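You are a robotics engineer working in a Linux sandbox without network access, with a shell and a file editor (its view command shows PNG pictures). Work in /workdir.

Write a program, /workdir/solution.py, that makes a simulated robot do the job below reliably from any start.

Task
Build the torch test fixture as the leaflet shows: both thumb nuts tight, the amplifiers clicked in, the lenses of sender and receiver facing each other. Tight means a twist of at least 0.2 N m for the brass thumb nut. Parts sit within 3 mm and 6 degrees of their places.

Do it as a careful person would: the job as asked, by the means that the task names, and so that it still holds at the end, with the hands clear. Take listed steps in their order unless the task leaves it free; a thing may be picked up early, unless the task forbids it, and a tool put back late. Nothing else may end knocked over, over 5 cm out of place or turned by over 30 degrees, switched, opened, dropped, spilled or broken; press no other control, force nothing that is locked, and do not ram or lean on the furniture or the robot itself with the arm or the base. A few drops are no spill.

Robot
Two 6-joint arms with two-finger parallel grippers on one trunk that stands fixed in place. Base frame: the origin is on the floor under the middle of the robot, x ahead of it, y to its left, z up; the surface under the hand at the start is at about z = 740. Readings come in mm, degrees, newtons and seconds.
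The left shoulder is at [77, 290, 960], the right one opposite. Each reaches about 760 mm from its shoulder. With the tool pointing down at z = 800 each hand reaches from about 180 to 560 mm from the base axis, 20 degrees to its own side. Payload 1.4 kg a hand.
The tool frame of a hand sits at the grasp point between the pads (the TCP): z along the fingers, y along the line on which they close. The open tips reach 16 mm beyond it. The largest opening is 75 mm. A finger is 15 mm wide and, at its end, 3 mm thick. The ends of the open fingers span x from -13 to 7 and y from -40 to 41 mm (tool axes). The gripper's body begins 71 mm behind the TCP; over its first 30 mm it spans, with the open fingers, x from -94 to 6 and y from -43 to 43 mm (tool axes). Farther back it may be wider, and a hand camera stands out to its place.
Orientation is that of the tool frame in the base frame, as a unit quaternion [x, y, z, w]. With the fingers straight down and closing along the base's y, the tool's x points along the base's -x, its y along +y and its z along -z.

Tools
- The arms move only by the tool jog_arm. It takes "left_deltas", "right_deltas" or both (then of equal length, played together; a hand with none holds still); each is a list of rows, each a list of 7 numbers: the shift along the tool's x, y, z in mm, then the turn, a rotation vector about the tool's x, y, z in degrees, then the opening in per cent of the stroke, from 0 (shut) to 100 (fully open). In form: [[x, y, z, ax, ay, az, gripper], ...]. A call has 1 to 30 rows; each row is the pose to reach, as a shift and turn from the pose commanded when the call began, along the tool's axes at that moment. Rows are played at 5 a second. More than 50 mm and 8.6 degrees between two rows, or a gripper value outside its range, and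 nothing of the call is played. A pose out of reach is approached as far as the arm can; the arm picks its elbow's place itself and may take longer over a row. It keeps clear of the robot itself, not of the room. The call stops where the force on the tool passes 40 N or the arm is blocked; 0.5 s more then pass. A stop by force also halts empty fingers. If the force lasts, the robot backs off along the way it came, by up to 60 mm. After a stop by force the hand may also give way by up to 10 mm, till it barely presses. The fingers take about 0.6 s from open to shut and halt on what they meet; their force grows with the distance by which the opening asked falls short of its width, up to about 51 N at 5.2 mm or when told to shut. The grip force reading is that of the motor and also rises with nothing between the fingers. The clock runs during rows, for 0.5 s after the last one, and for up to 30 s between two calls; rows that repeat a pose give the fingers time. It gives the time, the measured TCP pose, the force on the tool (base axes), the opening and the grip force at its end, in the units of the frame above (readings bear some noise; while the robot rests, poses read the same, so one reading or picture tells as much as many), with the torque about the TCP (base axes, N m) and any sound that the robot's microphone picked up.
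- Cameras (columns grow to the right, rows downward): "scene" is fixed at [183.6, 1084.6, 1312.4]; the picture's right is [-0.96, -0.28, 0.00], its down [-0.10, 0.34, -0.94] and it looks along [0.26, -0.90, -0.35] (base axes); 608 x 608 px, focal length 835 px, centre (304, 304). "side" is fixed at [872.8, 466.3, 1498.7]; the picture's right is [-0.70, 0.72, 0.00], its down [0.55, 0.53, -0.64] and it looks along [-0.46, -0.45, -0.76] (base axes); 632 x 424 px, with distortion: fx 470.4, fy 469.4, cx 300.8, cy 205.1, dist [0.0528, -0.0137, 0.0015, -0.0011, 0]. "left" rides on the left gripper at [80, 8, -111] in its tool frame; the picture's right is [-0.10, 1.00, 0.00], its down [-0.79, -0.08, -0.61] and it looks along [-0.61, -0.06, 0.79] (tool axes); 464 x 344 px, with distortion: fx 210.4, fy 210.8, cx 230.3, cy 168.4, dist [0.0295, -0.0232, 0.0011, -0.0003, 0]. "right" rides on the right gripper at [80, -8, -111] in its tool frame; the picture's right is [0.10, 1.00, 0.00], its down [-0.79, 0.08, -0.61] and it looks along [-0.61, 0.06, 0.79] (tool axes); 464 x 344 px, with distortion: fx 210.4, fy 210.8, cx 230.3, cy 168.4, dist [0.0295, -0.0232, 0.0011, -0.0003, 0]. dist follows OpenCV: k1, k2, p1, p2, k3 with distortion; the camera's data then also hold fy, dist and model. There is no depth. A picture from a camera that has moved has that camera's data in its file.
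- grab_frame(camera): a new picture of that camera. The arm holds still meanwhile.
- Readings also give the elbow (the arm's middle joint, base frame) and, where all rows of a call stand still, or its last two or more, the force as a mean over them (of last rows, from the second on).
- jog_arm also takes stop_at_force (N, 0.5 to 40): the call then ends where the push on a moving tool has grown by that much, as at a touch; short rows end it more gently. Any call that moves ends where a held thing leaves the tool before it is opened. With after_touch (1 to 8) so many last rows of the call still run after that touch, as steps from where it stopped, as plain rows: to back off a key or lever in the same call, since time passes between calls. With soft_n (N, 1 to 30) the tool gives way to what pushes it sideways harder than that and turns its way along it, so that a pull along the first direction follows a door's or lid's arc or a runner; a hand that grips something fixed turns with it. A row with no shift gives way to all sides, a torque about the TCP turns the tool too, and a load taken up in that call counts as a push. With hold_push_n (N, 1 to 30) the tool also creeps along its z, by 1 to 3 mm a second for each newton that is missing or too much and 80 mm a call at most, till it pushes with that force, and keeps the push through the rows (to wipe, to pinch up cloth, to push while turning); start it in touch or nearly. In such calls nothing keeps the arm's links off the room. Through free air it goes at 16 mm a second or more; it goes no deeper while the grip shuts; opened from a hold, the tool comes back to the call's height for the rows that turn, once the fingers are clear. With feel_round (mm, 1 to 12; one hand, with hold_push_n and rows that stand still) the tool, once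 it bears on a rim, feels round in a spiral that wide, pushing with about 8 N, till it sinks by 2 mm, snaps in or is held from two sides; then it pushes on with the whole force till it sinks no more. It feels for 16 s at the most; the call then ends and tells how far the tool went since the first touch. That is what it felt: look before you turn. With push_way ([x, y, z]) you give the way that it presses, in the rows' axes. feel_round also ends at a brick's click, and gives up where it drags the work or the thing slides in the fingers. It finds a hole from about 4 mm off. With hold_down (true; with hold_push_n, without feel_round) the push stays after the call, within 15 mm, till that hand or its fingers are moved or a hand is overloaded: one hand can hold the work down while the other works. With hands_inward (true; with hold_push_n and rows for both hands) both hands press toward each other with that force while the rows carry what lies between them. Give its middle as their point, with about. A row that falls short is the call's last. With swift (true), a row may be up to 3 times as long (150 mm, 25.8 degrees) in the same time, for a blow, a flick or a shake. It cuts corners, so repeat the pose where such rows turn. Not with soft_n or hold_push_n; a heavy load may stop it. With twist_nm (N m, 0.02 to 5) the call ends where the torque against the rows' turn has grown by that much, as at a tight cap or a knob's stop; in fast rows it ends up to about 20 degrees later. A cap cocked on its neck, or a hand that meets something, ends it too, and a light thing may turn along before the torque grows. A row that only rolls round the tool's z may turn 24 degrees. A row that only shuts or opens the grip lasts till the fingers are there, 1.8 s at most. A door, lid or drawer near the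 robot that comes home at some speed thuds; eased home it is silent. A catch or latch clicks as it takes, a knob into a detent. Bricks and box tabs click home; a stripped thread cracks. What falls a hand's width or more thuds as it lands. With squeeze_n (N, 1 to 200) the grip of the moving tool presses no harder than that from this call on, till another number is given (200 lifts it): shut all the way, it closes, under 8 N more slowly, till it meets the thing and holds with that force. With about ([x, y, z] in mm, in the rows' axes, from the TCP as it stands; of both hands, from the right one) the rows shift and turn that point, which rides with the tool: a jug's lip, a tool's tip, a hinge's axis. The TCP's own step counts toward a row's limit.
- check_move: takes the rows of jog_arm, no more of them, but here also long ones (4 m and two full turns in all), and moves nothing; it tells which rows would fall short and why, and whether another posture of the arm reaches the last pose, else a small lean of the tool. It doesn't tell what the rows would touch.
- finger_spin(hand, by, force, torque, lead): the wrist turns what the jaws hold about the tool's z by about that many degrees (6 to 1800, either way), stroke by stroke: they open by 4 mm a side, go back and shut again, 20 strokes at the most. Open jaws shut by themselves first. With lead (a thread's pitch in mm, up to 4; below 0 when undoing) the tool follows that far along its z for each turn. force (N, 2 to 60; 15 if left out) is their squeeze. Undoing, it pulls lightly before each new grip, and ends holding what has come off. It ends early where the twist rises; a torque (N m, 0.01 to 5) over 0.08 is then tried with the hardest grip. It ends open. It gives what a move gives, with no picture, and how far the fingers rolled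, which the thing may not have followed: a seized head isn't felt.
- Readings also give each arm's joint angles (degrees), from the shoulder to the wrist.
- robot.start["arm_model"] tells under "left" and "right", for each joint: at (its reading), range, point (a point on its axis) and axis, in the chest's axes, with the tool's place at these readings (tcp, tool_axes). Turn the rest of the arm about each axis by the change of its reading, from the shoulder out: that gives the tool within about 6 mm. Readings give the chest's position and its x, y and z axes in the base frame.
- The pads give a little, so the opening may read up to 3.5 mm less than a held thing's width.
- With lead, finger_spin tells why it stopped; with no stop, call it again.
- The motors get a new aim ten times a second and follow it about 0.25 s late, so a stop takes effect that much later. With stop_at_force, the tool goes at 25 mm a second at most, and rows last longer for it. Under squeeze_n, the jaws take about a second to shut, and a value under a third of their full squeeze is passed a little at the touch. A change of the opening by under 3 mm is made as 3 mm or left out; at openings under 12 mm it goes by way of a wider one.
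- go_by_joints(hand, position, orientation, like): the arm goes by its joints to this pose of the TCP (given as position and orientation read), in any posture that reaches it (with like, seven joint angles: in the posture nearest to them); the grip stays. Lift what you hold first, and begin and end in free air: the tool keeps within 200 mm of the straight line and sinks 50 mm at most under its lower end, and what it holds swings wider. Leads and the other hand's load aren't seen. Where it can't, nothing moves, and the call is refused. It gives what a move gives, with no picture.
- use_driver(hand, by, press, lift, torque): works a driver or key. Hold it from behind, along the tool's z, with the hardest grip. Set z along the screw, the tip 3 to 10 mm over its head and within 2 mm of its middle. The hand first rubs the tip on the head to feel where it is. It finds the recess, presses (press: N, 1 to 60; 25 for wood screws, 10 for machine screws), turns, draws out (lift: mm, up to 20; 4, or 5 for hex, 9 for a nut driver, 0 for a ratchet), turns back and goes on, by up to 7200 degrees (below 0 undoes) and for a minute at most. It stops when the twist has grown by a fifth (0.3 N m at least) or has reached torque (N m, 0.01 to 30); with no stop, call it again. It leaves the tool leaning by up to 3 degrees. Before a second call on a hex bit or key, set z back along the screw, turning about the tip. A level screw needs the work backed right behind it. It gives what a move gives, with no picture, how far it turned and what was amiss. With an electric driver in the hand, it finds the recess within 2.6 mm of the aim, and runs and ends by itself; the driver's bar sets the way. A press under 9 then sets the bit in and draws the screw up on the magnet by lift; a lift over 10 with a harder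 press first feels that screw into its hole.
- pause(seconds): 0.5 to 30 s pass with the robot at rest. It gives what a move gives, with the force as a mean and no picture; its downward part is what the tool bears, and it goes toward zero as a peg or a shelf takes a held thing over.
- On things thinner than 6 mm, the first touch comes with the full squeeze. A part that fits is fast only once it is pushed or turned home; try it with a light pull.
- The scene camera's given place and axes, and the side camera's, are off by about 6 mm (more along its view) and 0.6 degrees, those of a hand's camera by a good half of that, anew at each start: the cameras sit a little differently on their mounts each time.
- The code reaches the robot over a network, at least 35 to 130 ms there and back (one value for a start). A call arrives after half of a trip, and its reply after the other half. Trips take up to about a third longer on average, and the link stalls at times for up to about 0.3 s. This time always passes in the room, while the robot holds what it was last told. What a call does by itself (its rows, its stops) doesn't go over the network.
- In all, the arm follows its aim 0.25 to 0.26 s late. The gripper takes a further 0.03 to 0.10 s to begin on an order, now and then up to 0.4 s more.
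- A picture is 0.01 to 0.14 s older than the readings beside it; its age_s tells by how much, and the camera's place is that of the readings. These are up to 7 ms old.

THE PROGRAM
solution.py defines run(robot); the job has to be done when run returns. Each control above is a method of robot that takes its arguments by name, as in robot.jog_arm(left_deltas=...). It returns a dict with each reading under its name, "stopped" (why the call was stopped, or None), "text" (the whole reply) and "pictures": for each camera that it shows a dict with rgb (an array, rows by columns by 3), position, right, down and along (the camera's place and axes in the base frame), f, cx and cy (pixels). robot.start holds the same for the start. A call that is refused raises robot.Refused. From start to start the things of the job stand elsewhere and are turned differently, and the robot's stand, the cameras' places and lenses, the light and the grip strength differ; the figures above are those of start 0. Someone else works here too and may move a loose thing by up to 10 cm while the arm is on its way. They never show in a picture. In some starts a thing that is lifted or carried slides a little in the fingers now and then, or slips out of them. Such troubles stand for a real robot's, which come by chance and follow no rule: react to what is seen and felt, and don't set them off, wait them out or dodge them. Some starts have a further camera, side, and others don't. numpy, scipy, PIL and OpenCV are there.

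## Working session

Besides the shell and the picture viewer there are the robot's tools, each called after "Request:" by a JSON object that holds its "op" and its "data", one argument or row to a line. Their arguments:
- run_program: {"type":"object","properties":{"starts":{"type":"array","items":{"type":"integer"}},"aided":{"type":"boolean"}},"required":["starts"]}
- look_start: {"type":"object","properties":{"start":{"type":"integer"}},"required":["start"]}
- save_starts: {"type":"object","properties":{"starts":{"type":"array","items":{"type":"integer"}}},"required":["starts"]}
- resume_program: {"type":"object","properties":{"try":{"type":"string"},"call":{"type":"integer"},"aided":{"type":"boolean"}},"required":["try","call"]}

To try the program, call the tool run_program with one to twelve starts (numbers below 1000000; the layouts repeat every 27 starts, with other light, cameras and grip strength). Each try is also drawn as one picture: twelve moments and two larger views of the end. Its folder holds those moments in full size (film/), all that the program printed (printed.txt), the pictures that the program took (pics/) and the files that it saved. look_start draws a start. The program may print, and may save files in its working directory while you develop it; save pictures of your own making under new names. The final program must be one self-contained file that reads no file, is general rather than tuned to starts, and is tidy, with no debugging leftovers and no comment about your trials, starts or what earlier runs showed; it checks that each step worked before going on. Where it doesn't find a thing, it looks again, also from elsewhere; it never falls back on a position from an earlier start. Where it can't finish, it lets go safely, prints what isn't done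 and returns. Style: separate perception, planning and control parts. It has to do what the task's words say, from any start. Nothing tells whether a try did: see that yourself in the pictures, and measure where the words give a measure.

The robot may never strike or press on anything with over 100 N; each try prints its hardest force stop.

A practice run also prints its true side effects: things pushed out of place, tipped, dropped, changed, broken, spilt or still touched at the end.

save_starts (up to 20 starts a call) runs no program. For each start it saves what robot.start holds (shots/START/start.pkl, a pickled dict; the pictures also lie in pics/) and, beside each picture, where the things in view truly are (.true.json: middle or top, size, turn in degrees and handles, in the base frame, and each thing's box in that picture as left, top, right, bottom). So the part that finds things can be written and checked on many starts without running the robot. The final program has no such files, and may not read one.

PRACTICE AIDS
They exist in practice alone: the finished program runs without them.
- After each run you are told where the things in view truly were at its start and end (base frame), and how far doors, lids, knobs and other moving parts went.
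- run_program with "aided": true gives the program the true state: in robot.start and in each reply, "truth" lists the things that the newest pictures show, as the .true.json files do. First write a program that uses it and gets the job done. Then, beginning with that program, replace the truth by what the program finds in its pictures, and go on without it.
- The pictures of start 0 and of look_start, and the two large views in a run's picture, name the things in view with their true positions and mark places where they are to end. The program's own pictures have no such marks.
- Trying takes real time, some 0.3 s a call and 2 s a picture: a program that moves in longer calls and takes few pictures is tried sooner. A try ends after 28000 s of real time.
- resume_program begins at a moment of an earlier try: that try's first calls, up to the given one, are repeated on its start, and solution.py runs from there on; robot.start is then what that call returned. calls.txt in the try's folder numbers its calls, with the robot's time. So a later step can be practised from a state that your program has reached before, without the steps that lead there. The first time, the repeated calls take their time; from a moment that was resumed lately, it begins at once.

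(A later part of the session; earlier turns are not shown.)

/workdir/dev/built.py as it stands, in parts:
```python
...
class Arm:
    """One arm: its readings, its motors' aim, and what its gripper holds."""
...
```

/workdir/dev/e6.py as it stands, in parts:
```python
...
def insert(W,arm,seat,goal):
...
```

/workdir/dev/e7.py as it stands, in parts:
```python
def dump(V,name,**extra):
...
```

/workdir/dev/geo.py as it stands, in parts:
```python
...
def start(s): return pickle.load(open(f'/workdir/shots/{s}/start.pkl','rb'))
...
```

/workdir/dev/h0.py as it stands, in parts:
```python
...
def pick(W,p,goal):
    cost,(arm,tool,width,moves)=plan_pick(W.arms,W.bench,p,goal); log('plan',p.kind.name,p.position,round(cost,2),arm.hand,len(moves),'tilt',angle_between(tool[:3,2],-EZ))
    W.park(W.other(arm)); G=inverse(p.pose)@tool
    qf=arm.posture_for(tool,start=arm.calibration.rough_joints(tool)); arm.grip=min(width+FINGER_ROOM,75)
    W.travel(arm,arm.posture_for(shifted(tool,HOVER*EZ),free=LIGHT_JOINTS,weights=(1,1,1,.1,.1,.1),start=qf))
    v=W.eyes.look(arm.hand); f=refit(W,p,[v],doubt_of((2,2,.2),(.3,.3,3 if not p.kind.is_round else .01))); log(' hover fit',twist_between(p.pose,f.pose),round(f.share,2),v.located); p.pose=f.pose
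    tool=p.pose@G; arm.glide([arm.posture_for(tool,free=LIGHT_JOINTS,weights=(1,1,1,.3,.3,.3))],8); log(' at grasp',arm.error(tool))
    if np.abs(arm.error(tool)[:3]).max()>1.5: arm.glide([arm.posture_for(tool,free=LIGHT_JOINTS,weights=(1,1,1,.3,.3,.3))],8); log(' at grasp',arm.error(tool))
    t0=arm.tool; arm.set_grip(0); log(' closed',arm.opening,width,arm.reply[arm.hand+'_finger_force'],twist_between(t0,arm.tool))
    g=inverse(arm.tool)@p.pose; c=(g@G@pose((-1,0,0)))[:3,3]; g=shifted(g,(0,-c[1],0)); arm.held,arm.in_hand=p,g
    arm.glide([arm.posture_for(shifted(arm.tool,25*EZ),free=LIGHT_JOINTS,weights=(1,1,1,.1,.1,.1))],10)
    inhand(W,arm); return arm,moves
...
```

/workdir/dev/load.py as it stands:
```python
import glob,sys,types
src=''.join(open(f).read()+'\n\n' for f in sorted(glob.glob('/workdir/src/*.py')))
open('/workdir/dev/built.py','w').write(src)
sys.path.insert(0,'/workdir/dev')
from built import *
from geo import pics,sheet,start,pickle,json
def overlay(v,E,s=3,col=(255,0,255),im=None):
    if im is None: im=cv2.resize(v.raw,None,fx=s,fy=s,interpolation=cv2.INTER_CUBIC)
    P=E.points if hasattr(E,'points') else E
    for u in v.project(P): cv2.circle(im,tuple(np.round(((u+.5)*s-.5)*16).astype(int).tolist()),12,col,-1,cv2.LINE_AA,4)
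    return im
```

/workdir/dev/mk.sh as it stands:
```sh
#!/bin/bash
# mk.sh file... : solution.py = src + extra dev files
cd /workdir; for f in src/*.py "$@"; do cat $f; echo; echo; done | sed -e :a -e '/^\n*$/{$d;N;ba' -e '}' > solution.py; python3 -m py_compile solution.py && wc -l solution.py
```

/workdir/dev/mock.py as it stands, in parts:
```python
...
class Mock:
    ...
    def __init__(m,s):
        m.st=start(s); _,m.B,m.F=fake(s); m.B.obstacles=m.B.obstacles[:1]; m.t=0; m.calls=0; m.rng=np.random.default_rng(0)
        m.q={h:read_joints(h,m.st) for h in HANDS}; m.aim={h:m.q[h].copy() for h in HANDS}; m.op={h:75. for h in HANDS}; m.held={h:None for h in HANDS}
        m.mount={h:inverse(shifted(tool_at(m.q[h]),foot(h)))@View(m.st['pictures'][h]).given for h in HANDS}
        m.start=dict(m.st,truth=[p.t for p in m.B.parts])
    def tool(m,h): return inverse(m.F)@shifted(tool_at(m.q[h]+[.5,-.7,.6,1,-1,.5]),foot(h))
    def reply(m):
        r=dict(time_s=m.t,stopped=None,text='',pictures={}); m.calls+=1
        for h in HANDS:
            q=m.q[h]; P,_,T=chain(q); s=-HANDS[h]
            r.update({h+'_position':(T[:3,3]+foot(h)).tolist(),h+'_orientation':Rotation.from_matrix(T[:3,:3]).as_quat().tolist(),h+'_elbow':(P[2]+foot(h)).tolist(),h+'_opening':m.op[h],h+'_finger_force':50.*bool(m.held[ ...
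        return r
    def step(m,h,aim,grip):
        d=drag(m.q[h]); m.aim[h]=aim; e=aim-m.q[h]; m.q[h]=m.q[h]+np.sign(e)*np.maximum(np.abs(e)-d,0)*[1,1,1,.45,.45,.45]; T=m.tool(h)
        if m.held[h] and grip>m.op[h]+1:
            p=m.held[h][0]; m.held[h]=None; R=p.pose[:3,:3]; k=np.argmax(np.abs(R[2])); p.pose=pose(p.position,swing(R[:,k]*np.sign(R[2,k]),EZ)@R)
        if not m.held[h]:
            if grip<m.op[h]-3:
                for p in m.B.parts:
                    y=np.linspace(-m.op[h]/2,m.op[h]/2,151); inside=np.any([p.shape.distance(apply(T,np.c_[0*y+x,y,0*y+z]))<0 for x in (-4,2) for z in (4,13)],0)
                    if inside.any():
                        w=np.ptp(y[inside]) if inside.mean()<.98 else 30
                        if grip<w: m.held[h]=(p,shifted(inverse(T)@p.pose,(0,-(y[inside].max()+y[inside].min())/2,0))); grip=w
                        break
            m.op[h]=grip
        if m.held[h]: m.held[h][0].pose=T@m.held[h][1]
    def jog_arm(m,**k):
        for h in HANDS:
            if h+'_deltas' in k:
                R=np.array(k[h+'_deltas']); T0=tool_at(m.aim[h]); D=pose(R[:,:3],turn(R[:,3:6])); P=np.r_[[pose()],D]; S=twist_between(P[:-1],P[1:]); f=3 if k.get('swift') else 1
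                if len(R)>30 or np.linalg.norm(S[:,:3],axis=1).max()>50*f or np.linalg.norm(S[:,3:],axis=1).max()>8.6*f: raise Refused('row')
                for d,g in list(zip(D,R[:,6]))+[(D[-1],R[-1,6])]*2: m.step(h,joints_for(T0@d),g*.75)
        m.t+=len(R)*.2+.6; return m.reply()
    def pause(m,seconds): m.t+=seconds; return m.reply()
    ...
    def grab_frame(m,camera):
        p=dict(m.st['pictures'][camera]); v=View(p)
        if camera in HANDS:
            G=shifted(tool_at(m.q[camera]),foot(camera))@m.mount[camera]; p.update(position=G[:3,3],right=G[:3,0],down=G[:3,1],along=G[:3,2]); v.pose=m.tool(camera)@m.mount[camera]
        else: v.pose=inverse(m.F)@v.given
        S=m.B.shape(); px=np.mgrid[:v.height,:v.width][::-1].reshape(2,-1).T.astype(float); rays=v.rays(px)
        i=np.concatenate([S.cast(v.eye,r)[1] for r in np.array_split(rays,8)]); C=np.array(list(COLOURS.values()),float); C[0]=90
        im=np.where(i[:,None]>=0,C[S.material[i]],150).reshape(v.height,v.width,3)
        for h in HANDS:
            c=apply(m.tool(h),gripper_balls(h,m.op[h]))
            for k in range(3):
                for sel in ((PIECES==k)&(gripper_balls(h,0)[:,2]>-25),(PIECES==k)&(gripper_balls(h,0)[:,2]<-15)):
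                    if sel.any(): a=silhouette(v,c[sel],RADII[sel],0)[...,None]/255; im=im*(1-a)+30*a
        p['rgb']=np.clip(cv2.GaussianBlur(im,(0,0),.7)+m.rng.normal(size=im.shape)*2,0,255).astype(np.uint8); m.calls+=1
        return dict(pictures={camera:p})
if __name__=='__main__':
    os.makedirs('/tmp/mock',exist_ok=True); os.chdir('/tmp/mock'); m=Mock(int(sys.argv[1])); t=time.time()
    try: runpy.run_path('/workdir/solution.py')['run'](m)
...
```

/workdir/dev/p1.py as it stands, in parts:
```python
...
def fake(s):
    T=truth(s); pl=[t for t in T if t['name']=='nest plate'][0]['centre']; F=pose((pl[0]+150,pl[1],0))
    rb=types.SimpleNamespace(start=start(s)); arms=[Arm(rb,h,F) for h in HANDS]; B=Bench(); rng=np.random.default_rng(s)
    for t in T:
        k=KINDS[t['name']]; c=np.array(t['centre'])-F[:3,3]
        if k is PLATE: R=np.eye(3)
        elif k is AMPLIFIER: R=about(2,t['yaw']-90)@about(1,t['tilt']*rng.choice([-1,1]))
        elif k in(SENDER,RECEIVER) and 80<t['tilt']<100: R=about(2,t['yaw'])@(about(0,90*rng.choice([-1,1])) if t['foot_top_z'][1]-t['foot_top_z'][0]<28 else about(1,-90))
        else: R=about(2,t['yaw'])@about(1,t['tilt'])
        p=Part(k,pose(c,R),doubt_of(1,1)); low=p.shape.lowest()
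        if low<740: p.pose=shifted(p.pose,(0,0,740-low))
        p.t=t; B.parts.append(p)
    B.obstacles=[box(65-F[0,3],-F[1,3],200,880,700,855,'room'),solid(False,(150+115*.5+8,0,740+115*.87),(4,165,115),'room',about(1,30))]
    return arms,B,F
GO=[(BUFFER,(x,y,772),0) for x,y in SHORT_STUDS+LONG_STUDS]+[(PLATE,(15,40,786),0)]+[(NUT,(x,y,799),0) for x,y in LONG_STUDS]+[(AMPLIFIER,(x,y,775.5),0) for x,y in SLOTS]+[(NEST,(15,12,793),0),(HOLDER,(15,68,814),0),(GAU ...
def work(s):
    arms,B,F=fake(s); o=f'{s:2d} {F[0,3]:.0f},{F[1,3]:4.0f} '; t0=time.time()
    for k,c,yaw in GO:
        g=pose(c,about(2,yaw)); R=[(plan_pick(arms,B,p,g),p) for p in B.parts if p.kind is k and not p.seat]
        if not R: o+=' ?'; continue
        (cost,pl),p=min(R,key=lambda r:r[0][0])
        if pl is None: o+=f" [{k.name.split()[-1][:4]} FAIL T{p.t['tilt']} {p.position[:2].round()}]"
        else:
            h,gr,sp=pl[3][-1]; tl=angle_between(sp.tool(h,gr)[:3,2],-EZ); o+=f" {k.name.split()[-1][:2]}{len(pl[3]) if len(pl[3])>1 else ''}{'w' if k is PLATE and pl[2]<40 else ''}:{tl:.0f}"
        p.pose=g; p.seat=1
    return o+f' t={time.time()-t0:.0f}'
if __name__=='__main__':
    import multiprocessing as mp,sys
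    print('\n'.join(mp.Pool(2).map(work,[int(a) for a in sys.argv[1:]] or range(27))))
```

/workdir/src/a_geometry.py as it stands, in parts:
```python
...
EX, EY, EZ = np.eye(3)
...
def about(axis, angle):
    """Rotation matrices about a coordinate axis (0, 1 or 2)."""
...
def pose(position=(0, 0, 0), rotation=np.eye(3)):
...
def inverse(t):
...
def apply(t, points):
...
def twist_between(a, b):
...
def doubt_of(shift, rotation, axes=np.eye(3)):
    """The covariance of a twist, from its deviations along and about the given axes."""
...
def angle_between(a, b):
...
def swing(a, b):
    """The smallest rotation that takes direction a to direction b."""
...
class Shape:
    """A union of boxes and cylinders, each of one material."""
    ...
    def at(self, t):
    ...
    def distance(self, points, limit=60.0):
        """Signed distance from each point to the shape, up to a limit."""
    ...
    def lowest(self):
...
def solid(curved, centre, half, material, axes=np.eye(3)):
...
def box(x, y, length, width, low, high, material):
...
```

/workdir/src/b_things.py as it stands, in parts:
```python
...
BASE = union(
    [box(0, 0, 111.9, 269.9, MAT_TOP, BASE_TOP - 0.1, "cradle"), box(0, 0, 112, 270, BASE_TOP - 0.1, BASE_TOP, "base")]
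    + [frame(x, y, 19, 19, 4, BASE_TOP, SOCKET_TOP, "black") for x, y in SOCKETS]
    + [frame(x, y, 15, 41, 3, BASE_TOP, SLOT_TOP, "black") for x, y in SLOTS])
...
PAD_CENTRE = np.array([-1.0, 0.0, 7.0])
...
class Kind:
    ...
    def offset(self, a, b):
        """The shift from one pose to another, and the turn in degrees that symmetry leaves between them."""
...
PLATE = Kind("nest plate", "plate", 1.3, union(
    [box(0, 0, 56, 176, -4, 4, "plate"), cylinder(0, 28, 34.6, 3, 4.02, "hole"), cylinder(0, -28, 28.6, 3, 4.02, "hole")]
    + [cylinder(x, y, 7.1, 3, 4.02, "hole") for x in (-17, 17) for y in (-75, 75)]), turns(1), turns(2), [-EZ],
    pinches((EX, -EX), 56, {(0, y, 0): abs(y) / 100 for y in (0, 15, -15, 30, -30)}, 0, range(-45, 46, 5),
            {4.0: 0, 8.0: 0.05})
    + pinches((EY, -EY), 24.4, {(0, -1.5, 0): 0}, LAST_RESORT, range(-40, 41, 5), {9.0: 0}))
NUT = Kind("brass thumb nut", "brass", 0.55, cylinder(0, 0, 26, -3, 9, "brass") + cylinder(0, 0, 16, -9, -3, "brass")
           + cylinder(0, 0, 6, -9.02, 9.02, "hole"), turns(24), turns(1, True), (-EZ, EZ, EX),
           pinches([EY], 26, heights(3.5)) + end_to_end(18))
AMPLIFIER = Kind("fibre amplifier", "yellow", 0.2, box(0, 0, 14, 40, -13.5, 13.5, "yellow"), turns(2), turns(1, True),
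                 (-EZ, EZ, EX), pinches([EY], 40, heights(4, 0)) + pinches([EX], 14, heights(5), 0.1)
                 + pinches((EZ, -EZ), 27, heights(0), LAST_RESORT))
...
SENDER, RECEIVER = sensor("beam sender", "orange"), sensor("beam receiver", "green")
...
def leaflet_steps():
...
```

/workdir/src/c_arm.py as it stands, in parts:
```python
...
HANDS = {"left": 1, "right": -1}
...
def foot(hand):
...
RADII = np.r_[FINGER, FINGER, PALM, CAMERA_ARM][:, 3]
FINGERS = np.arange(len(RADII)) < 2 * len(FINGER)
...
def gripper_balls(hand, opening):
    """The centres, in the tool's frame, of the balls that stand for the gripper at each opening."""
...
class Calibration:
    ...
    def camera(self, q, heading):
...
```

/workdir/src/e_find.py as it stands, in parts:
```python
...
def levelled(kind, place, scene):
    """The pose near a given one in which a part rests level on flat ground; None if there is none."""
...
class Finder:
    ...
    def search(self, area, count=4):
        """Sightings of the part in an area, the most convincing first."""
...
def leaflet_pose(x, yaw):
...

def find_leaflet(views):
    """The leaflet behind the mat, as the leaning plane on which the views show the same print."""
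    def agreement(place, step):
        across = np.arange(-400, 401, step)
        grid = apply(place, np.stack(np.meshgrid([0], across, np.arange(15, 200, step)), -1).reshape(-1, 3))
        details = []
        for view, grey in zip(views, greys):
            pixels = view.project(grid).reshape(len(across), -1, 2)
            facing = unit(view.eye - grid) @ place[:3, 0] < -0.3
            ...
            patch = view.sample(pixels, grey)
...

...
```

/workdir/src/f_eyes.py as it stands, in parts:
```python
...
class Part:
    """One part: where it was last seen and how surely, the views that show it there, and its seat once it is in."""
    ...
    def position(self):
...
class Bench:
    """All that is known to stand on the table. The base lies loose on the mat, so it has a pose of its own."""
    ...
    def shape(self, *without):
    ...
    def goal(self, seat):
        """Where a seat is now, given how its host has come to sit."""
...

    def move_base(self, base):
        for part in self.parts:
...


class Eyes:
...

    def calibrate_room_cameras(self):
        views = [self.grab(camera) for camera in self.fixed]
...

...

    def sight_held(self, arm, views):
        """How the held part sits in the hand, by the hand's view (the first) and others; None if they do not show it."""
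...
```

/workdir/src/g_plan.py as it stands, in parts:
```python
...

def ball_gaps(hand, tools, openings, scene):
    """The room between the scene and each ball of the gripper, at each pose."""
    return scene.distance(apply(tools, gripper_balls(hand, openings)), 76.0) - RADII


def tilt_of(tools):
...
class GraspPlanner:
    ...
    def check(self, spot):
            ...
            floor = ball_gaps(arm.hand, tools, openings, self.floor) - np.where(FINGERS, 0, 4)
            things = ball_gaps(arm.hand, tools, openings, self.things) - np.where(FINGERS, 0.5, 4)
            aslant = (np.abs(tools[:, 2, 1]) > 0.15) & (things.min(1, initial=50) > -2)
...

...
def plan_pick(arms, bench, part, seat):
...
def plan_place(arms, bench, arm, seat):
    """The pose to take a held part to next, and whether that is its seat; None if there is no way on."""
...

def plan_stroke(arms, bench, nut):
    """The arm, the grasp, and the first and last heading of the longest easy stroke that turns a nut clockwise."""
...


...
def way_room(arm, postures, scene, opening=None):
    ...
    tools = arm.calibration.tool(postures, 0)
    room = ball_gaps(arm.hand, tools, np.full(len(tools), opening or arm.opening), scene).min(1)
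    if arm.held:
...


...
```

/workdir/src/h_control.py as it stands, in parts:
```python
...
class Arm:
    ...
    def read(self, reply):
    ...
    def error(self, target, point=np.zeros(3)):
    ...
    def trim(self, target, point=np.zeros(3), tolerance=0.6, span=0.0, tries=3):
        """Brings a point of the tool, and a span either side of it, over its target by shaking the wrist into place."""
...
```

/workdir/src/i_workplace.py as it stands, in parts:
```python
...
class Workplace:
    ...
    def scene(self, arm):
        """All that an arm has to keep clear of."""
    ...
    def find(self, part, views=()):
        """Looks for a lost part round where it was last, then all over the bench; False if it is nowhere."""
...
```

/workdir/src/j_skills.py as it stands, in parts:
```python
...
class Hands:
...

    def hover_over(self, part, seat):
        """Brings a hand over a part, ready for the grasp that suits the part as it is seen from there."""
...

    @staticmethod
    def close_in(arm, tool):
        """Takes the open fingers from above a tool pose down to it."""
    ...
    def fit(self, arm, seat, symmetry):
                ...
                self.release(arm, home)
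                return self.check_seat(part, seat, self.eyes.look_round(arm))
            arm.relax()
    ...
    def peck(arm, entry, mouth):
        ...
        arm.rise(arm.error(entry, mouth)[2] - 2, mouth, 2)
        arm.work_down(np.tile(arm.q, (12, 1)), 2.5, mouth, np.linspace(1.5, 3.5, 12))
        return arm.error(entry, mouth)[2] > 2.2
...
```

```bash
cd /workdir && cat > dev/log1.py <<'EOF'
import pickle,time,traceback
np.set_printoptions(precision=1,suppress=True,linewidth=250)
LOG=open('log.txt','w',buffering=1)
class G: t=0; calls=0; truth=[]; F=None; job=None; pics=0; keep=[]
def fmt(a):
    if isinstance(a,(float,np.floating)): return f'{a:.2f}'.rstrip('0').rstrip('.')
    if isinstance(a,np.ndarray): return '['+' '.join(f'{x:.1f}' if abs(x)<99 else f'{x:.0f}' for x in a.ravel())+']'
    if isinstance(a,(list,tuple)): return '('+' '.join(map(fmt,a))+')'
    return str(a)
def log(*a): print(*map(fmt,a),file=LOG)
def nm(k): return k.name.split()[-1][:4]
def tr(kind,place):
    T=[t for t in G.truth if t['name']==kind.name]
    if not T or G.F is None or place is None: return ''
    c=apply(place,(3*('beam' in kind.name),0,0)); t=min(T,key=lambda t:np.linalg.norm(np.array(t['centre'])-G.F-c))
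    return 'TRUE'+fmt(np.array(t['centre'])-G.F-c)+f" t{t['tilt']}/{angle_between(place[:3,2],EZ):.0f} y{t['yaw']:.0f}"
class Spy:
    def __init__(s,r):
        s.r=r; s.start=r.start; s.Refused=r.Refused; G.truth=r.start.get('truth') or []
        pl=[t for t in G.truth if t['name']=='nest plate']
        if pl and G.F is None: G.F=np.array([pl[0]['centre'][0]+150,pl[0]['centre'][1],0])
    def __getattr__(s,n):
        def f(**k):
            G.calls+=1; r=getattr(s.r,n)(**k); G.t=r.get('time_s',G.t); G.last=r
            if r.get('truth'): G.truth=r['truth']+[t for t in G.truth if t['name'] not in {u['name'] for u in r['truth']}]
            if r.get('heard'): log('   heard',r['heard'],G.t)
            if r.get('stopped'): log('   STOP',r['stopped'][:150],G.t,'call',G.calls)
            return r
        return f
def wrap(cls,name,after=None,before=None):
    holder=cls if isinstance(cls,dict) else cls.__dict__; raw=holder[name]; static=isinstance(raw,staticmethod); f=raw.__func__ if static else raw
    def g(*a,**k):
        pre=before(*a,**k) if before else None
        r=f(*a,**k)
        if after:
            try: after(r,pre,*a,**k)
            except Exception: log('LOGERR',name,traceback.format_exc()[-300:])
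        return r
    if isinstance(cls,dict): cls[name]=g
    else: setattr(cls,name,staticmethod(g) if static else g)
def vdump(v): return dict(png=cv2.imencode('.png',v.raw)[1],free=cv2.imencode('.png',v.free)[1],**{k:getattr(v,k) for k in('focal','middle','lens','pose','given','doubt','camera','located','balance','height','width','posture')})
def bdump(B): return dict(base=B.base,obstacles=[[getattr(o,f) for f in Shape.FIELDS] for o in B.obstacles],parts=[(p.kind.name,p.pose,p.lost,bool(p.seat)) for p in B.parts])
def case(tag,views,**extra):
    G.pics+=1; pickle.dump(dict(views=[vdump(v) for v in views],bench=bdump(G.job.bench),truth=G.truth,F=G.F,t=G.t,**extra),open(f'case_{G.pics:03d}_{tag}.pkl','wb')); return G.pics
def stock(r,pre,W):
    for a in W.arms: log(a.hand,'mount',(a.calibration.camera_in_tool-a.calibration.first_mount)[:3,3],'off',a.calibration.values[:6])
    for p in W.bench.parts: log(' ',nm(p.kind),'LOST' if p.lost else (p.position,p.belief,min(p.lead,99),tr(p.kind,p.pose)))
    log('SET UP',G.t,list(W.eyes.fixed))
wrap(Workplace,'set_up',stock)
wrap(Eyes,'calibrate',lambda r,pre,E,arm,V:log('calibrate',arm.hand,r,''.join(str(int(v.located)) for v in V),G.t))
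wrap(globals(),'find_leaflet',lambda r,pre,V:log('leaflet',r.centre[0],'case',case('survey',V)))
wrap(Workplace,'find',lambda r,pre,W,p,*a:log(' FIND',nm(p.kind),r,p.position if r else '',G.t),lambda W,p,*a:log(' find..',nm(p.kind)))
def sighted(r,pre,E,p,V):
    n=case('sight_'+nm(p.kind),V,index=E.bench.parts.index(p),result=r and r.fit.pose)
    if r is None: return log('  sight none')
    s,a=p.kind.offset(p.pose,r.fit.pose); log(f'  sight#{n}',nm(p.kind),''.join(v.camera[0].upper() if v.located else v.camera[0] for v in V),'b',r.belief,'sh',r.fit.share,'lead',round(min(r.lead,99)),'moved',s,round(a),tr(p.kind,r.fit.pose))
wrap(Eyes,'sight',sighted)
def held(r,pre,E,arm,V):
    n=case('held_'+nm(arm.held.kind),V,index=E.bench.parts.index(arm.held),in_hand=arm.in_hand,mount=arm.calibration.camera_in_tool,result=r)
    log(f'  held#{n}',int(V[0].located),'unseen' if r is None else twist_between(arm.in_hand,r),tr(arm.held.kind,arm.tool@(arm.in_hand if r is None else r)))
wrap(Eyes,'sight_held',held)
wrap(Bench,'move_base',lambda r,pre,B,b:log('  BASE',twist_between(pose(),b)))
wrap(Job,'work_on',None,lambda J,s:log('==',nm(s.kind),np.array(s.centre[:2]),'t',round(G.t),'call',G.calls))
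wrap(Job,'recover',None,lambda J:log(' recover',G.t))
wrap(Hands,'hover_over',lambda r,pre,H,p,s:log(' pick',r.arm.hand,p.position,'cost',r.cost,'tilt',round(tilt_of(r.tool)),'w',r.width))
wrap(Hands,'close_in',lambda r,pre,arm,tool:log('  at grasp',arm.error(tool,PAD_CENTRE)[:3]@tool[:3,:3],arm.error(tool)[3:],'n',G.calls-pre),lambda *a:G.calls)
wrap(Hands,'pick',lambda r,pre,*a:log('  holding',r.opening,G.last.get(r.hand+'_finger_force')))
wrap(Hands,'carry',lambda r,pre,H,arm,home,h:log(' carried',r,'to',home[:3,3],'tilt',round(tilt_of(arm.tool)),'over',arm.held.position[2]-home[2,3]-h))
def trimmed(r,pre,arm,target,point=np.zeros(3),**k): G.trim=(arm.error(target,point),G.calls-pre)
wrap(Arm,'trim',trimmed,lambda *a,**k:G.calls)
wrap(Hands,'peck',lambda r,pre,arm,entry,mouth:log('  peck',int(r),'trim',G.trim[0][[0,1,5]],G.trim[1],'down',G.down,'end',arm.error(entry,mouth),'sag',arm.sag[3:]))
wrap(Arm,'work_down',None,lambda arm,way,f,pt,*a:setattr(G,'down',apply(arm.tool,pt)[2]))
wrap(Hands,'sink',lambda r,pre,arm,seat,entry,mouth:log('  sink',int(r),arm.error(entry,mouth),'of',seat.travel,'n',G.calls-pre),lambda *a:G.calls)
wrap(Hands,'check_seat',lambda r,pre,H,p,s,V:log(' SEATED',nm(p.kind),*p.kind.offset(H.bench.goal(s),p.pose),tr(p.kind,s.pose)))
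wrap(globals(),'plan_stroke',lambda r,pre,*a:log(' strokes',r and (r[0].hand,r[2]-r[3],'tilt',round(tilt_of(r[1])))))
def let_go(arm,opening): G.end=(arm.moment.copy(),arm.opening,arm.tool,(arm.aim-arm.q) if arm.aim is not None else None)
wrap(Arm,'let_go',None,let_go)
wrap(Hands,'stroke',lambda r,pre,H,arm,nut,grasp,a,b:log('  stroke',round(r),'e0',pre,'mom',*G.end[0],'op',G.end[1],'dz',G.end[2][2,3]-(nut.pose@grasp)[2,3],'lead',G.end[3],nut.fastened,round(G.t)),
     lambda H,arm,nut,grasp,a,b:arm.error(nut.pose@pose(rotation=about(2,a))@grasp,PAD_CENTRE)[:3])
_run=run; _init=Job.__init__
def init(s,r): _init(s,r); G.job=s
Job.__init__=init
_print=print
def print(*a,**k):
    _print(*a,**k)
    if not k: log('!!',*a,round(G.t))
def run(robot):
    t=time.process_time()
    try: _run(Spy(robot))
    except Exception: log(traceback.format_exc()[-900:]); _print('CRASH')
    log('END',G.t,'calls',G.calls,'cpu',round(time.process_time()-t))
EOF
python3 - <<'EOF'
def sub(f,a,b,n=1):
    s=open(f).read(); assert s.count(a)>=1,(f,a); open(f,'w').write(s.replace(a,b,n))
p='/workdir/dev/p1.py'
sub(p,"arms=[Arm(rb,h,F) for h in HANDS]; B=Bench(); rng","arms=[Arm(rb,h) for h in HANDS]; B=Bench(); B.parts=[]\n    for a in arms: a.calibration.first_stand=inverse(F)@pose(foot(a.hand))\n    rng")
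sub(p,"p=Part(k,pose(c,R),doubt_of(1,1)); low=p.shape.lowest()","p=Part(k,pose(c,R),lost=False); p.pose=p.pose@pose((-3*(k in(SENDER,RECEIVER)),0,0)); low=k.shape.at(p.pose).lowest()")
sub(p,"solid(False,(150+115*.5+8,0,740+115*.87),(4,165,115),'room',about(1,30))","box(4,0,12,440,0,300,'paper').at(leaflet_pose(150,0))")
s=open(p).read(); i=s.index('GO=['); j=s.index("if __name__")
s=s[:i]+'''def work(s):
    arms,B,F=fake(s); o=f'{s:2d} {F[0,3]:.0f},{F[1,3]:4.0f} '; t0=time.time()
    for seat in leaflet_steps():
        k=seat.kind; R=[(plan_pick(arms,B,p,seat),p) for p in B.parts if p.kind is k and not p.seat]
        if not R: o+=' ?'; continue
        pl,p=min(R,key=lambda r:r[0].cost if r[0] else 99)
        if pl is None: o+=f" [{k.name.split()[-1][:4]} FAIL T{p.t['tilt']} {p.position[:2].round()}]"
        else:
            n=0
            while pl and n<4:
                a=pl.arm; a.held=p; a.in_hand=inverse(pl.tool)@p.pose; a.opening=pl.width-1; r=plan_place(arms,B,a,seat); a.held=None; n+=1
                if r is None: o+=' [noplace]'; break
                p.pose=r[0]
                if r[1]: o+=f" {k.name.split()[-1][:2]}{n if n>1 else ''}{'w' if k is PLATE and pl.width<40 else ''}:{tilt_of(r[0]@inverse(a.in_hand)):.0f}"; break
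                pl=plan_pick(arms,B,p,seat)
            else: o+=f' [{k.name} loop]'
        p.pose=seat.pose; p.seat=seat
        if k is NUT: r=plan_stroke(arms,B,p); o+=f'/{r[2]-r[3]:.0f}@{tilt_of(r[1]):.0f}' if r else '/NONE'
    return o+f' t={time.time()-t0:.0f}'
'''+s[j:]
open(p,'w').write(s)
m='/workdir/dev/mock.py'
sub(m,"p.shape.distance(","p.kind.shape.at(p.pose).distance(")
sub(m,"m.B.obstacles=m.B.obstacles[:1]; ","m.B.obstacles=m.B.obstacles[:1]; m.spun=0; m.heard=None; ")
sub(m,"p.pose=pose(p.position,swing(R[:,k]*np.sign(R[2,k]),EZ)@R)","""p.pose=pose(p.position,swing(R[:,k]*np.sign(R[2,k]),EZ)@R)
            near=[s for s in leaflet_steps() if s.kind is p.kind and np.linalg.norm(s.centre-p.position)<20]
            if near: p.pose=pose(near[0].centre,p.pose[:3,:3])
            else:
                l=levelled(p.kind,p.pose,m.B.shape(p)); p.pose=p.pose if l is None else l""")
sub(m,"m.t+=len(R)*.2+.6; return m.reply()","""m.t+=len(R)*.2+.6; r=m.reply(); h=[h for h in HANDS if h+'_deltas' in k][0]
        if k.get('twist_nm'):
            m.spun+=1
            if m.spun%4==0: r['stopped']='the twist has grown'
        if m.held[h] and m.held[h][0].kind is AMPLIFIER and m.held[h][0].position[2]<768: r['heard']='snap'
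        return r""")
sub(m,"os.makedirs('/tmp/mock',exist_ok=True); os.chdir('/tmp/mock');","D='/tmp/mock'+sys.argv[1]; os.system('rm -rf '+D); os.makedirs(D); os.chdir(D);")
sub(m,"return dict(pictures={camera:p})","return dict(pictures={camera:p},truth=[dict(name=q.kind.name,centre=apply(m.F@q.pose,(3*('beam' in q.kind.name),0,0)),tilt=round(angle_between(q.pose[:3,2],EZ)),yaw=0) for q in m.B.parts])")
EOF
export OMP_NUM_THREADS=1; dev/mk.sh dev/log1.py; time timeout 550 python3 dev/p1.py
```

```text
2434 solution.py
real	9m10.014s
user	0m0.738s
sys	0m0.082s
```

```bash
cd /workdir && pkill -f p1.py; export OMP_NUM_THREADS=1; wc -l src/*.py; cat > /tmp/prof.py <<'EOF'
import sys; sys.path.insert(0,'/workdir/dev')
from p1 import *
import cProfile,pstats
cProfile.run('print(work(3))','/tmp/p.out'); pstats.Stats('/tmp/p.out').sort_stats('cumtime').print_stats(14)
EOF
timeout 300 python3 /tmp/prof.py | cut -c1-220 | grep -v '^$' | head -30
```

```text
    10 src/0_head.py
   244 src/a_geometry.py
   164 src/b_things.py
   196 src/c_arm.py
   284 src/d_vision.py
   264 src/e_find.py
   216 src/f_eyes.py
   285 src/g_plan.py
   169 src/h_control.py
   137 src/i_workplace.py
   261 src/j_skills.py
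    89 src/k_job.py
  2319 total
 3 510, -40  bu:10 bu:15 bu:5 bu:30 pl:25 nu:10/195@10 nu:35/135@25 am2:5 am3:5 ne:25 ho:20 ga:25 po:10 po:10 re:5 se:5 t=72
Fri Dec 25 07:05:44 2026    /tmp/p.out
         4378696 function calls (4378684 primitive calls) in 71.738 seconds
   Ordered by: cumulative time
   List reduced from 337 to 14 due to restriction <14>
   ncalls  tottime  percall  cumtime  percall filename:lineno(function)
        1    0.000    0.000   71.742   71.742 {built-in method builtins.exec}
        1    0.001    0.001   71.742   71.742 <string>:1(<module>)
        1    0.009    0.009   71.742   71.742 /workdir/dev/p1.py:25(work)
       47    0.007    0.000   70.558    1.501 /workdir/dev/built.py:1528(route)
     2755   45.753    0.017   62.913    0.023 /workdir/dev/built.py:149(distance)
       54    0.240    0.004   61.002    1.130 /workdir/dev/built.py:1506(chain)
      206    0.120    0.001   60.848    0.295 /workdir/dev/built.py:1469(check)
     1236    0.118    0.000   60.545    0.049 /workdir/dev/built.py:1401(ball_gaps)
       28    0.001    0.000   51.862    1.852 /workdir/dev/built.py:1547(plan_pick)
       19    0.001    0.000   19.228    1.012 /workdir/dev/built.py:1558(plan_place)
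   357992   15.394    0.000   15.394    0.000 {method 'reduce' of 'numpy.ufunc' objects}
   155153    0.095    0.000   10.521    0.000 {method 'max' of 'numpy.ndarray' objects}
        7    0.035    0.005    8.621    1.232 /workdir/dev/built.py:1484(rests)
```

```bash
cd /workdir && python3 - <<'EOF'
import re
def sub(f,a,b,n=1):
    s=open(f).read(); assert s.count(a)>=1,(f,a); open(f,'w').write(s.replace(a,b,n))
a='src/a_geometry.py'
sub(a,re.search(r'        flat = points.reshape\(-1, 3\)\n        best = np.full.*?return best.reshape\(points.shape\[:-1\]\)\n',open(a).read(),re.S).group(0),'''        flat = np.ascontiguousarray(points.reshape(-1, 3).T, np.float32)
        best = np.full(flat.shape[1], limit, np.float32)
        reach = np.einsum("nij,nj->ni", np.abs(self.axes), self.half) + limit
        low, high = np.float32(self.centre - reach), np.float32(self.centre + reach)
        for i in np.flatnonzero(np.all((low < flat.max(1, initial=-1e9)) & (high > flat.min(1, initial=1e9)), 1)):
            near = np.flatnonzero(np.all((flat > low[i, :, None]) & (flat < high[i, :, None]), 0))
            out = np.abs(self.axes[i].T @ (flat[:, near] - self.centre[i, :, None]))
            if self.round[i]:
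                out[0], out[1] = np.sqrt(out[0] ** 2 + out[1] ** 2), -1e3
            out -= self.half[i, :, None]
            gap = np.sqrt(np.sum(np.maximum(out, 0) ** 2, 0)) + np.minimum(out.max(0), 0)
            best[near] = np.minimum(best[near], gap)
        return best.reshape(points.shape[:-1])
''')
g='src/g_plan.py'
sub(g,'''def ball_gaps(hand, tools, openings, scene):
    """The room between the scene and each ball of the gripper, at each pose."""
    return scene.distance(apply(tools, gripper_balls(hand, openings)), 76.0) - RADII
''','''def ball_gaps(hand, tools, openings, scene, enough=12.0):
    """The room between the scene and each ball of the gripper at each pose, as far as it is less than enough."""
    centres, gaps = apply(tools, gripper_balls(hand, openings)), np.empty((len(tools), len(RADII)))
    for balls in (RADII < 20, RADII >= 20):
        gaps[:, balls] = scene.distance(centres[:, balls], enough + RADII[balls].max()) - RADII[balls]
    return np.minimum(gaps, enough)
''')
sub(g,"opening or arm.opening), scene).min(1)","opening or arm.opening), scene, 32.0).min(1)")
sub(g,"things = ball_gaps(arm.hand, tools, openings, self.things) - np.where(FINGERS, 0.5, 4)","things = ball_gaps(arm.hand, tools, openings, self.things, 16.0) - np.where(FINGERS, 0.5, 4)")
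EOF
export OMP_NUM_THREADS=1; timeout 300 python3 /tmp/prof.py | cut -c1-220 | grep -v '^$' | head -18
```

```text
 3 510, -40  bu:10 bu:15 bu:5 bu:30 pl:25 nu:10/195@10 nu:35/135@25 am2:5 am3:5 ne:25 ho:20 ga:25 po:10 po:10 re:5 se:5 t=17
Fri Dec 25 07:06:27 2026    /tmp/p.out
         2601753 function calls (2601741 primitive calls) in 16.581 seconds
   Ordered by: cumulative time
   List reduced from 341 to 14 due to restriction <14>
   ncalls  tottime  percall  cumtime  percall filename:lineno(function)
        1    0.000    0.000   16.585   16.585 {built-in method builtins.exec}
        1    0.000    0.000   16.585   16.585 <string>:1(<module>)
        1    0.002    0.002   16.584   16.584 /workdir/dev/p1.py:25(work)
       47    0.007    0.000   15.942    0.339 /workdir/dev/built.py:1530(route)
       28    0.001    0.000   11.005    0.393 /workdir/dev/built.py:1549(plan_pick)
       54    0.439    0.008    9.815    0.182 /workdir/dev/built.py:1508(chain)
      320    0.163    0.001    8.516    0.027 /workdir/dev/built.py:1471(check)
     1920    0.966    0.001    8.165    0.004 /workdir/dev/built.py:1400(ball_gaps)
     5359    3.899    0.001    6.273    0.001 /workdir/dev/built.py:149(distance)
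     1589    0.903    0.001    5.853    0.004 /workdir/dev/built.py:1455(spot)
       19    0.001    0.000    5.451    0.287 /workdir/dev/built.py:1560(plan_place)
        7    0.033    0.005    5.201    0.743 /workdir/dev/built.py:1486(rests)
```

```bash
cd /workdir && export OMP_NUM_THREADS=1; time timeout 550 python3 dev/p1.py
```

```text
 0 560, -40  bu:20 bu:25 bu:20 bu:25 pl:35 nu:20/135@35 nu:50/75@30 am3:15 am3:15 ne:30 ho:30 ga:40 po:20 po:60 re2:25 se2:60 t=23
 1 560, -90  bu:20 bu:30 bu:25 bu:50 pl:25 nu:25/120@40 nu2:20/120@35 am3:10 am3:20 ne:25 ho:35 ga:35 [post FAIL T90 [ 123. -204.]] po2:45 re2:20 se:15 t=25
 2 460, -90  bu:0 bu:10 bu:10 bu:0 pl:0 nu:60/195@5 nu2:45/195@5 am2:0 [ampl FAIL T73 [-213. -186.]] ne:0 ho:65 ga:15 po:0 po:0 re:5 se:5 t=17
 3 510, -40  bu:10 bu:15 bu:5 bu:30 pl:25 nu:10/195@10 nu:35/135@25 am2:5 am3:5 ne:25 ho:20 ga:25 po:10 po:10 re:5 se:5 t=14
 4 460, 110  bu:0 bu:45 bu:40 bu2:50 pl:0 nu:0/195@0 nu:10/195@5 am3:0 am3:0 ne:0 ho:0 ga:20 po:15 po:5 re:20 se:5 t=31
 5 410,  10  bu:0 bu:0 bu:5 bu:10 pl:0 nu:20/195@0 [nut FAIL T180 [122. 278.]]/195@5 am3:0 am3:0 ne:0 ho:0 ga:20 po:0 po:0 re:0 se:30 t=26
 6 410, 110  bu:0 bu:0 bu:10 bu2:50 pl:0 nu:0/195@0 nu2:50/195@0 am3:0 am3:0 ne:0 ho:0 ga:50 po:5 po2:0 re:5 se3:0 t=58
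 7 510, -90  bu:5 bu:20 bu:15 bu:45 pl:15 nu:15/150@20 nu:5/195@10 am3:0 am3:10 ne:15 ho:25 ga:25 po:10 po:0 re2:45 se:5 t=23
 8 510,  10  bu:15 bu:10 bu:5 bu:25 pl:15 nu:5/195@5 nu:20/120@30 am2:5 am3:0 ne:25 ho:15 ga:65 po:15 po2:50 re:15 se2:55 t=25
 9 510,  60  bu:5 bu:5 bu:10 bu2:50 pl:10 nu:5/195@5 [nut FAIL T180 [117.  54.]]/120@30 am2:0 am3:0 ne:15 ho:10 ga:35 po:20 po:5 re:25 se:10 t=24
10 560, -40  bu:25 bu:25 bu:20 bu:40 pl:45 nu:20/135@35 nu:40/105@35 am3:15 am3:15 ne:30 ho:30 ga:40 po:20 po:10 re:25 se:10 t=17
11 460,  60  bu:5 bu:0 bu:0 bu:10 pl:0 nu:0/195@0 nu:10/195@10 am3:0 am3:0 ne:25 ho:0 ga:25 po:10 po:0 re2:10 se:35 t=21
12 560,  60  bu:25 bu:20 bu:10 bu:30 pl:35 nu:5/195@10 nu2:30/90@40 am3:10 am3:5 ne:25 [hold FAIL T90 [163. 180.]] ga:25 po:30 po:35 re:30 se:20 t=17
13 560, -40  bu:25 bu:25 bu:40 bu2:45 pl:45 nu:20/135@35 nu:25/105@35 am3:15 am3:15 ne:30 ho:30 ga:40 po:20 [post FAIL T90 [  52. -328.]] re:45 se:15 t=26
14 510, 110  bu:5 bu:5 bu:0 bu:15 pl:0 nu:0/195@0 nu:10/135@25 am2:0 am3:0 ne:5 [hold FAIL T90 [146. 217.]] ga:20 po:30 po:60 re:30 se2:15 t=21
15 510,  10  bu:15 bu:10 bu:5 bu:25 pl:15 nu:5/195@5 nu:25/120@30 am2:5 am3:0 ne:25 ho:55 ga:60 po:15 po:5 re:15 se2:55 t=18
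16 560, -40  bu:20 bu:25 bu:20 bu:25 plw:30 nu:20/135@35 nu:40/105@35 am2:15 am3:15 ne:30 ho:30 ga:40 po:20 po:10 re:25 se:5 t=13
17 560, -40  bu:20 bu:25 bu:20 bu2:25 pl:35 nu:20/135@35 nu2:55/105@35 am3:15 [ampl FAIL T97 [ 93. 101.]] ne:30 ho:30 ga:40 po:20 po:10 re:60 se2:60 t=24
18 560, 110  bu:20 bu:15 bu:5 bu:40 pl:15 nu:10/195@10 nu:25/105@35 am3:5 am3:0 ne:15 ho:25 ga:45 po:35 po:20 re:40 se:30 t=13
19 560, -90  bu:15 bu:30 bu:25 bu:45 pl:45 nu:25/120@40 nu:50/120@35 am2:10 am3:20 ne:25 ho:35 ga:35 po:30 po:45 re:20 se:0 t=15
20 460, 110  bu:0 bu:0 bu:5 bu:45 pl:0 nu:0/195@0 nu2:50/195@5 am3:0 am3:0 ne:0 ho:0 ga:10 po:15 po:5 re:20 [send FAIL T67 [108.  37.]] t=26
21 510, 110  bu:5 bu:5 bu:0 bu:50 pl:0 nu:0/195@0 nu:15/135@25 am3:0 am3:0 ne:5 ho:10 ga:10 po:25 po:15 re:40 se:55 t=17
22 460,  10  bu:5 bu2:45 bu2:50 bu2:45 pl:0 nu:0/195@0 nu:10/195@10 am3:0 [ampl FAIL T99 [  95. -137.]] ne:5 ho:5 ga:30 po:5 po:10 re:20 se:0 t=56
23 560, -40  bu:20 bu:25 bu:20 bu:45 pl:45 nu:20/135@35 nu:40/105@35 am3:15 am3:15 ne:30 ho:55 ga2:30 po:20 po:10 re3:25 se:15 t=19
24 410,  60  bu:0 bu:5 bu:10 bu:10 pl:0 nu:0/195@0 nu2:55/195@5 am4:0 [ampl FAIL T85 [-209. -142.]] ne:0 ho:0 ga:15 po:0 po:0 re:5 [send FAIL T67 [-226.  -79.]] t=29
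25 460, -40  bu:0 bu:5 bu:5 bu:50 pl:10 nu:5/195@0 nu:10/195@5 am3:0 am3:0 ne:5 ho:10 ga:20 po:5 po:5 re:5 se:0 t=18
26 610,  60  bu:35 bu:30 bu:20 bu:40 plw:30 nu:25/120@35 nu:40/75@50 am3:20 am3:15 ne:35 ho:40 ga:50 po:45 [post FAIL T0 [ 94. -34.]] re2:45 [send FAIL T67 [ 103. -242.]] t=22
real	5m37.020s
user	10m21.915s
sys	0m6.650s
```

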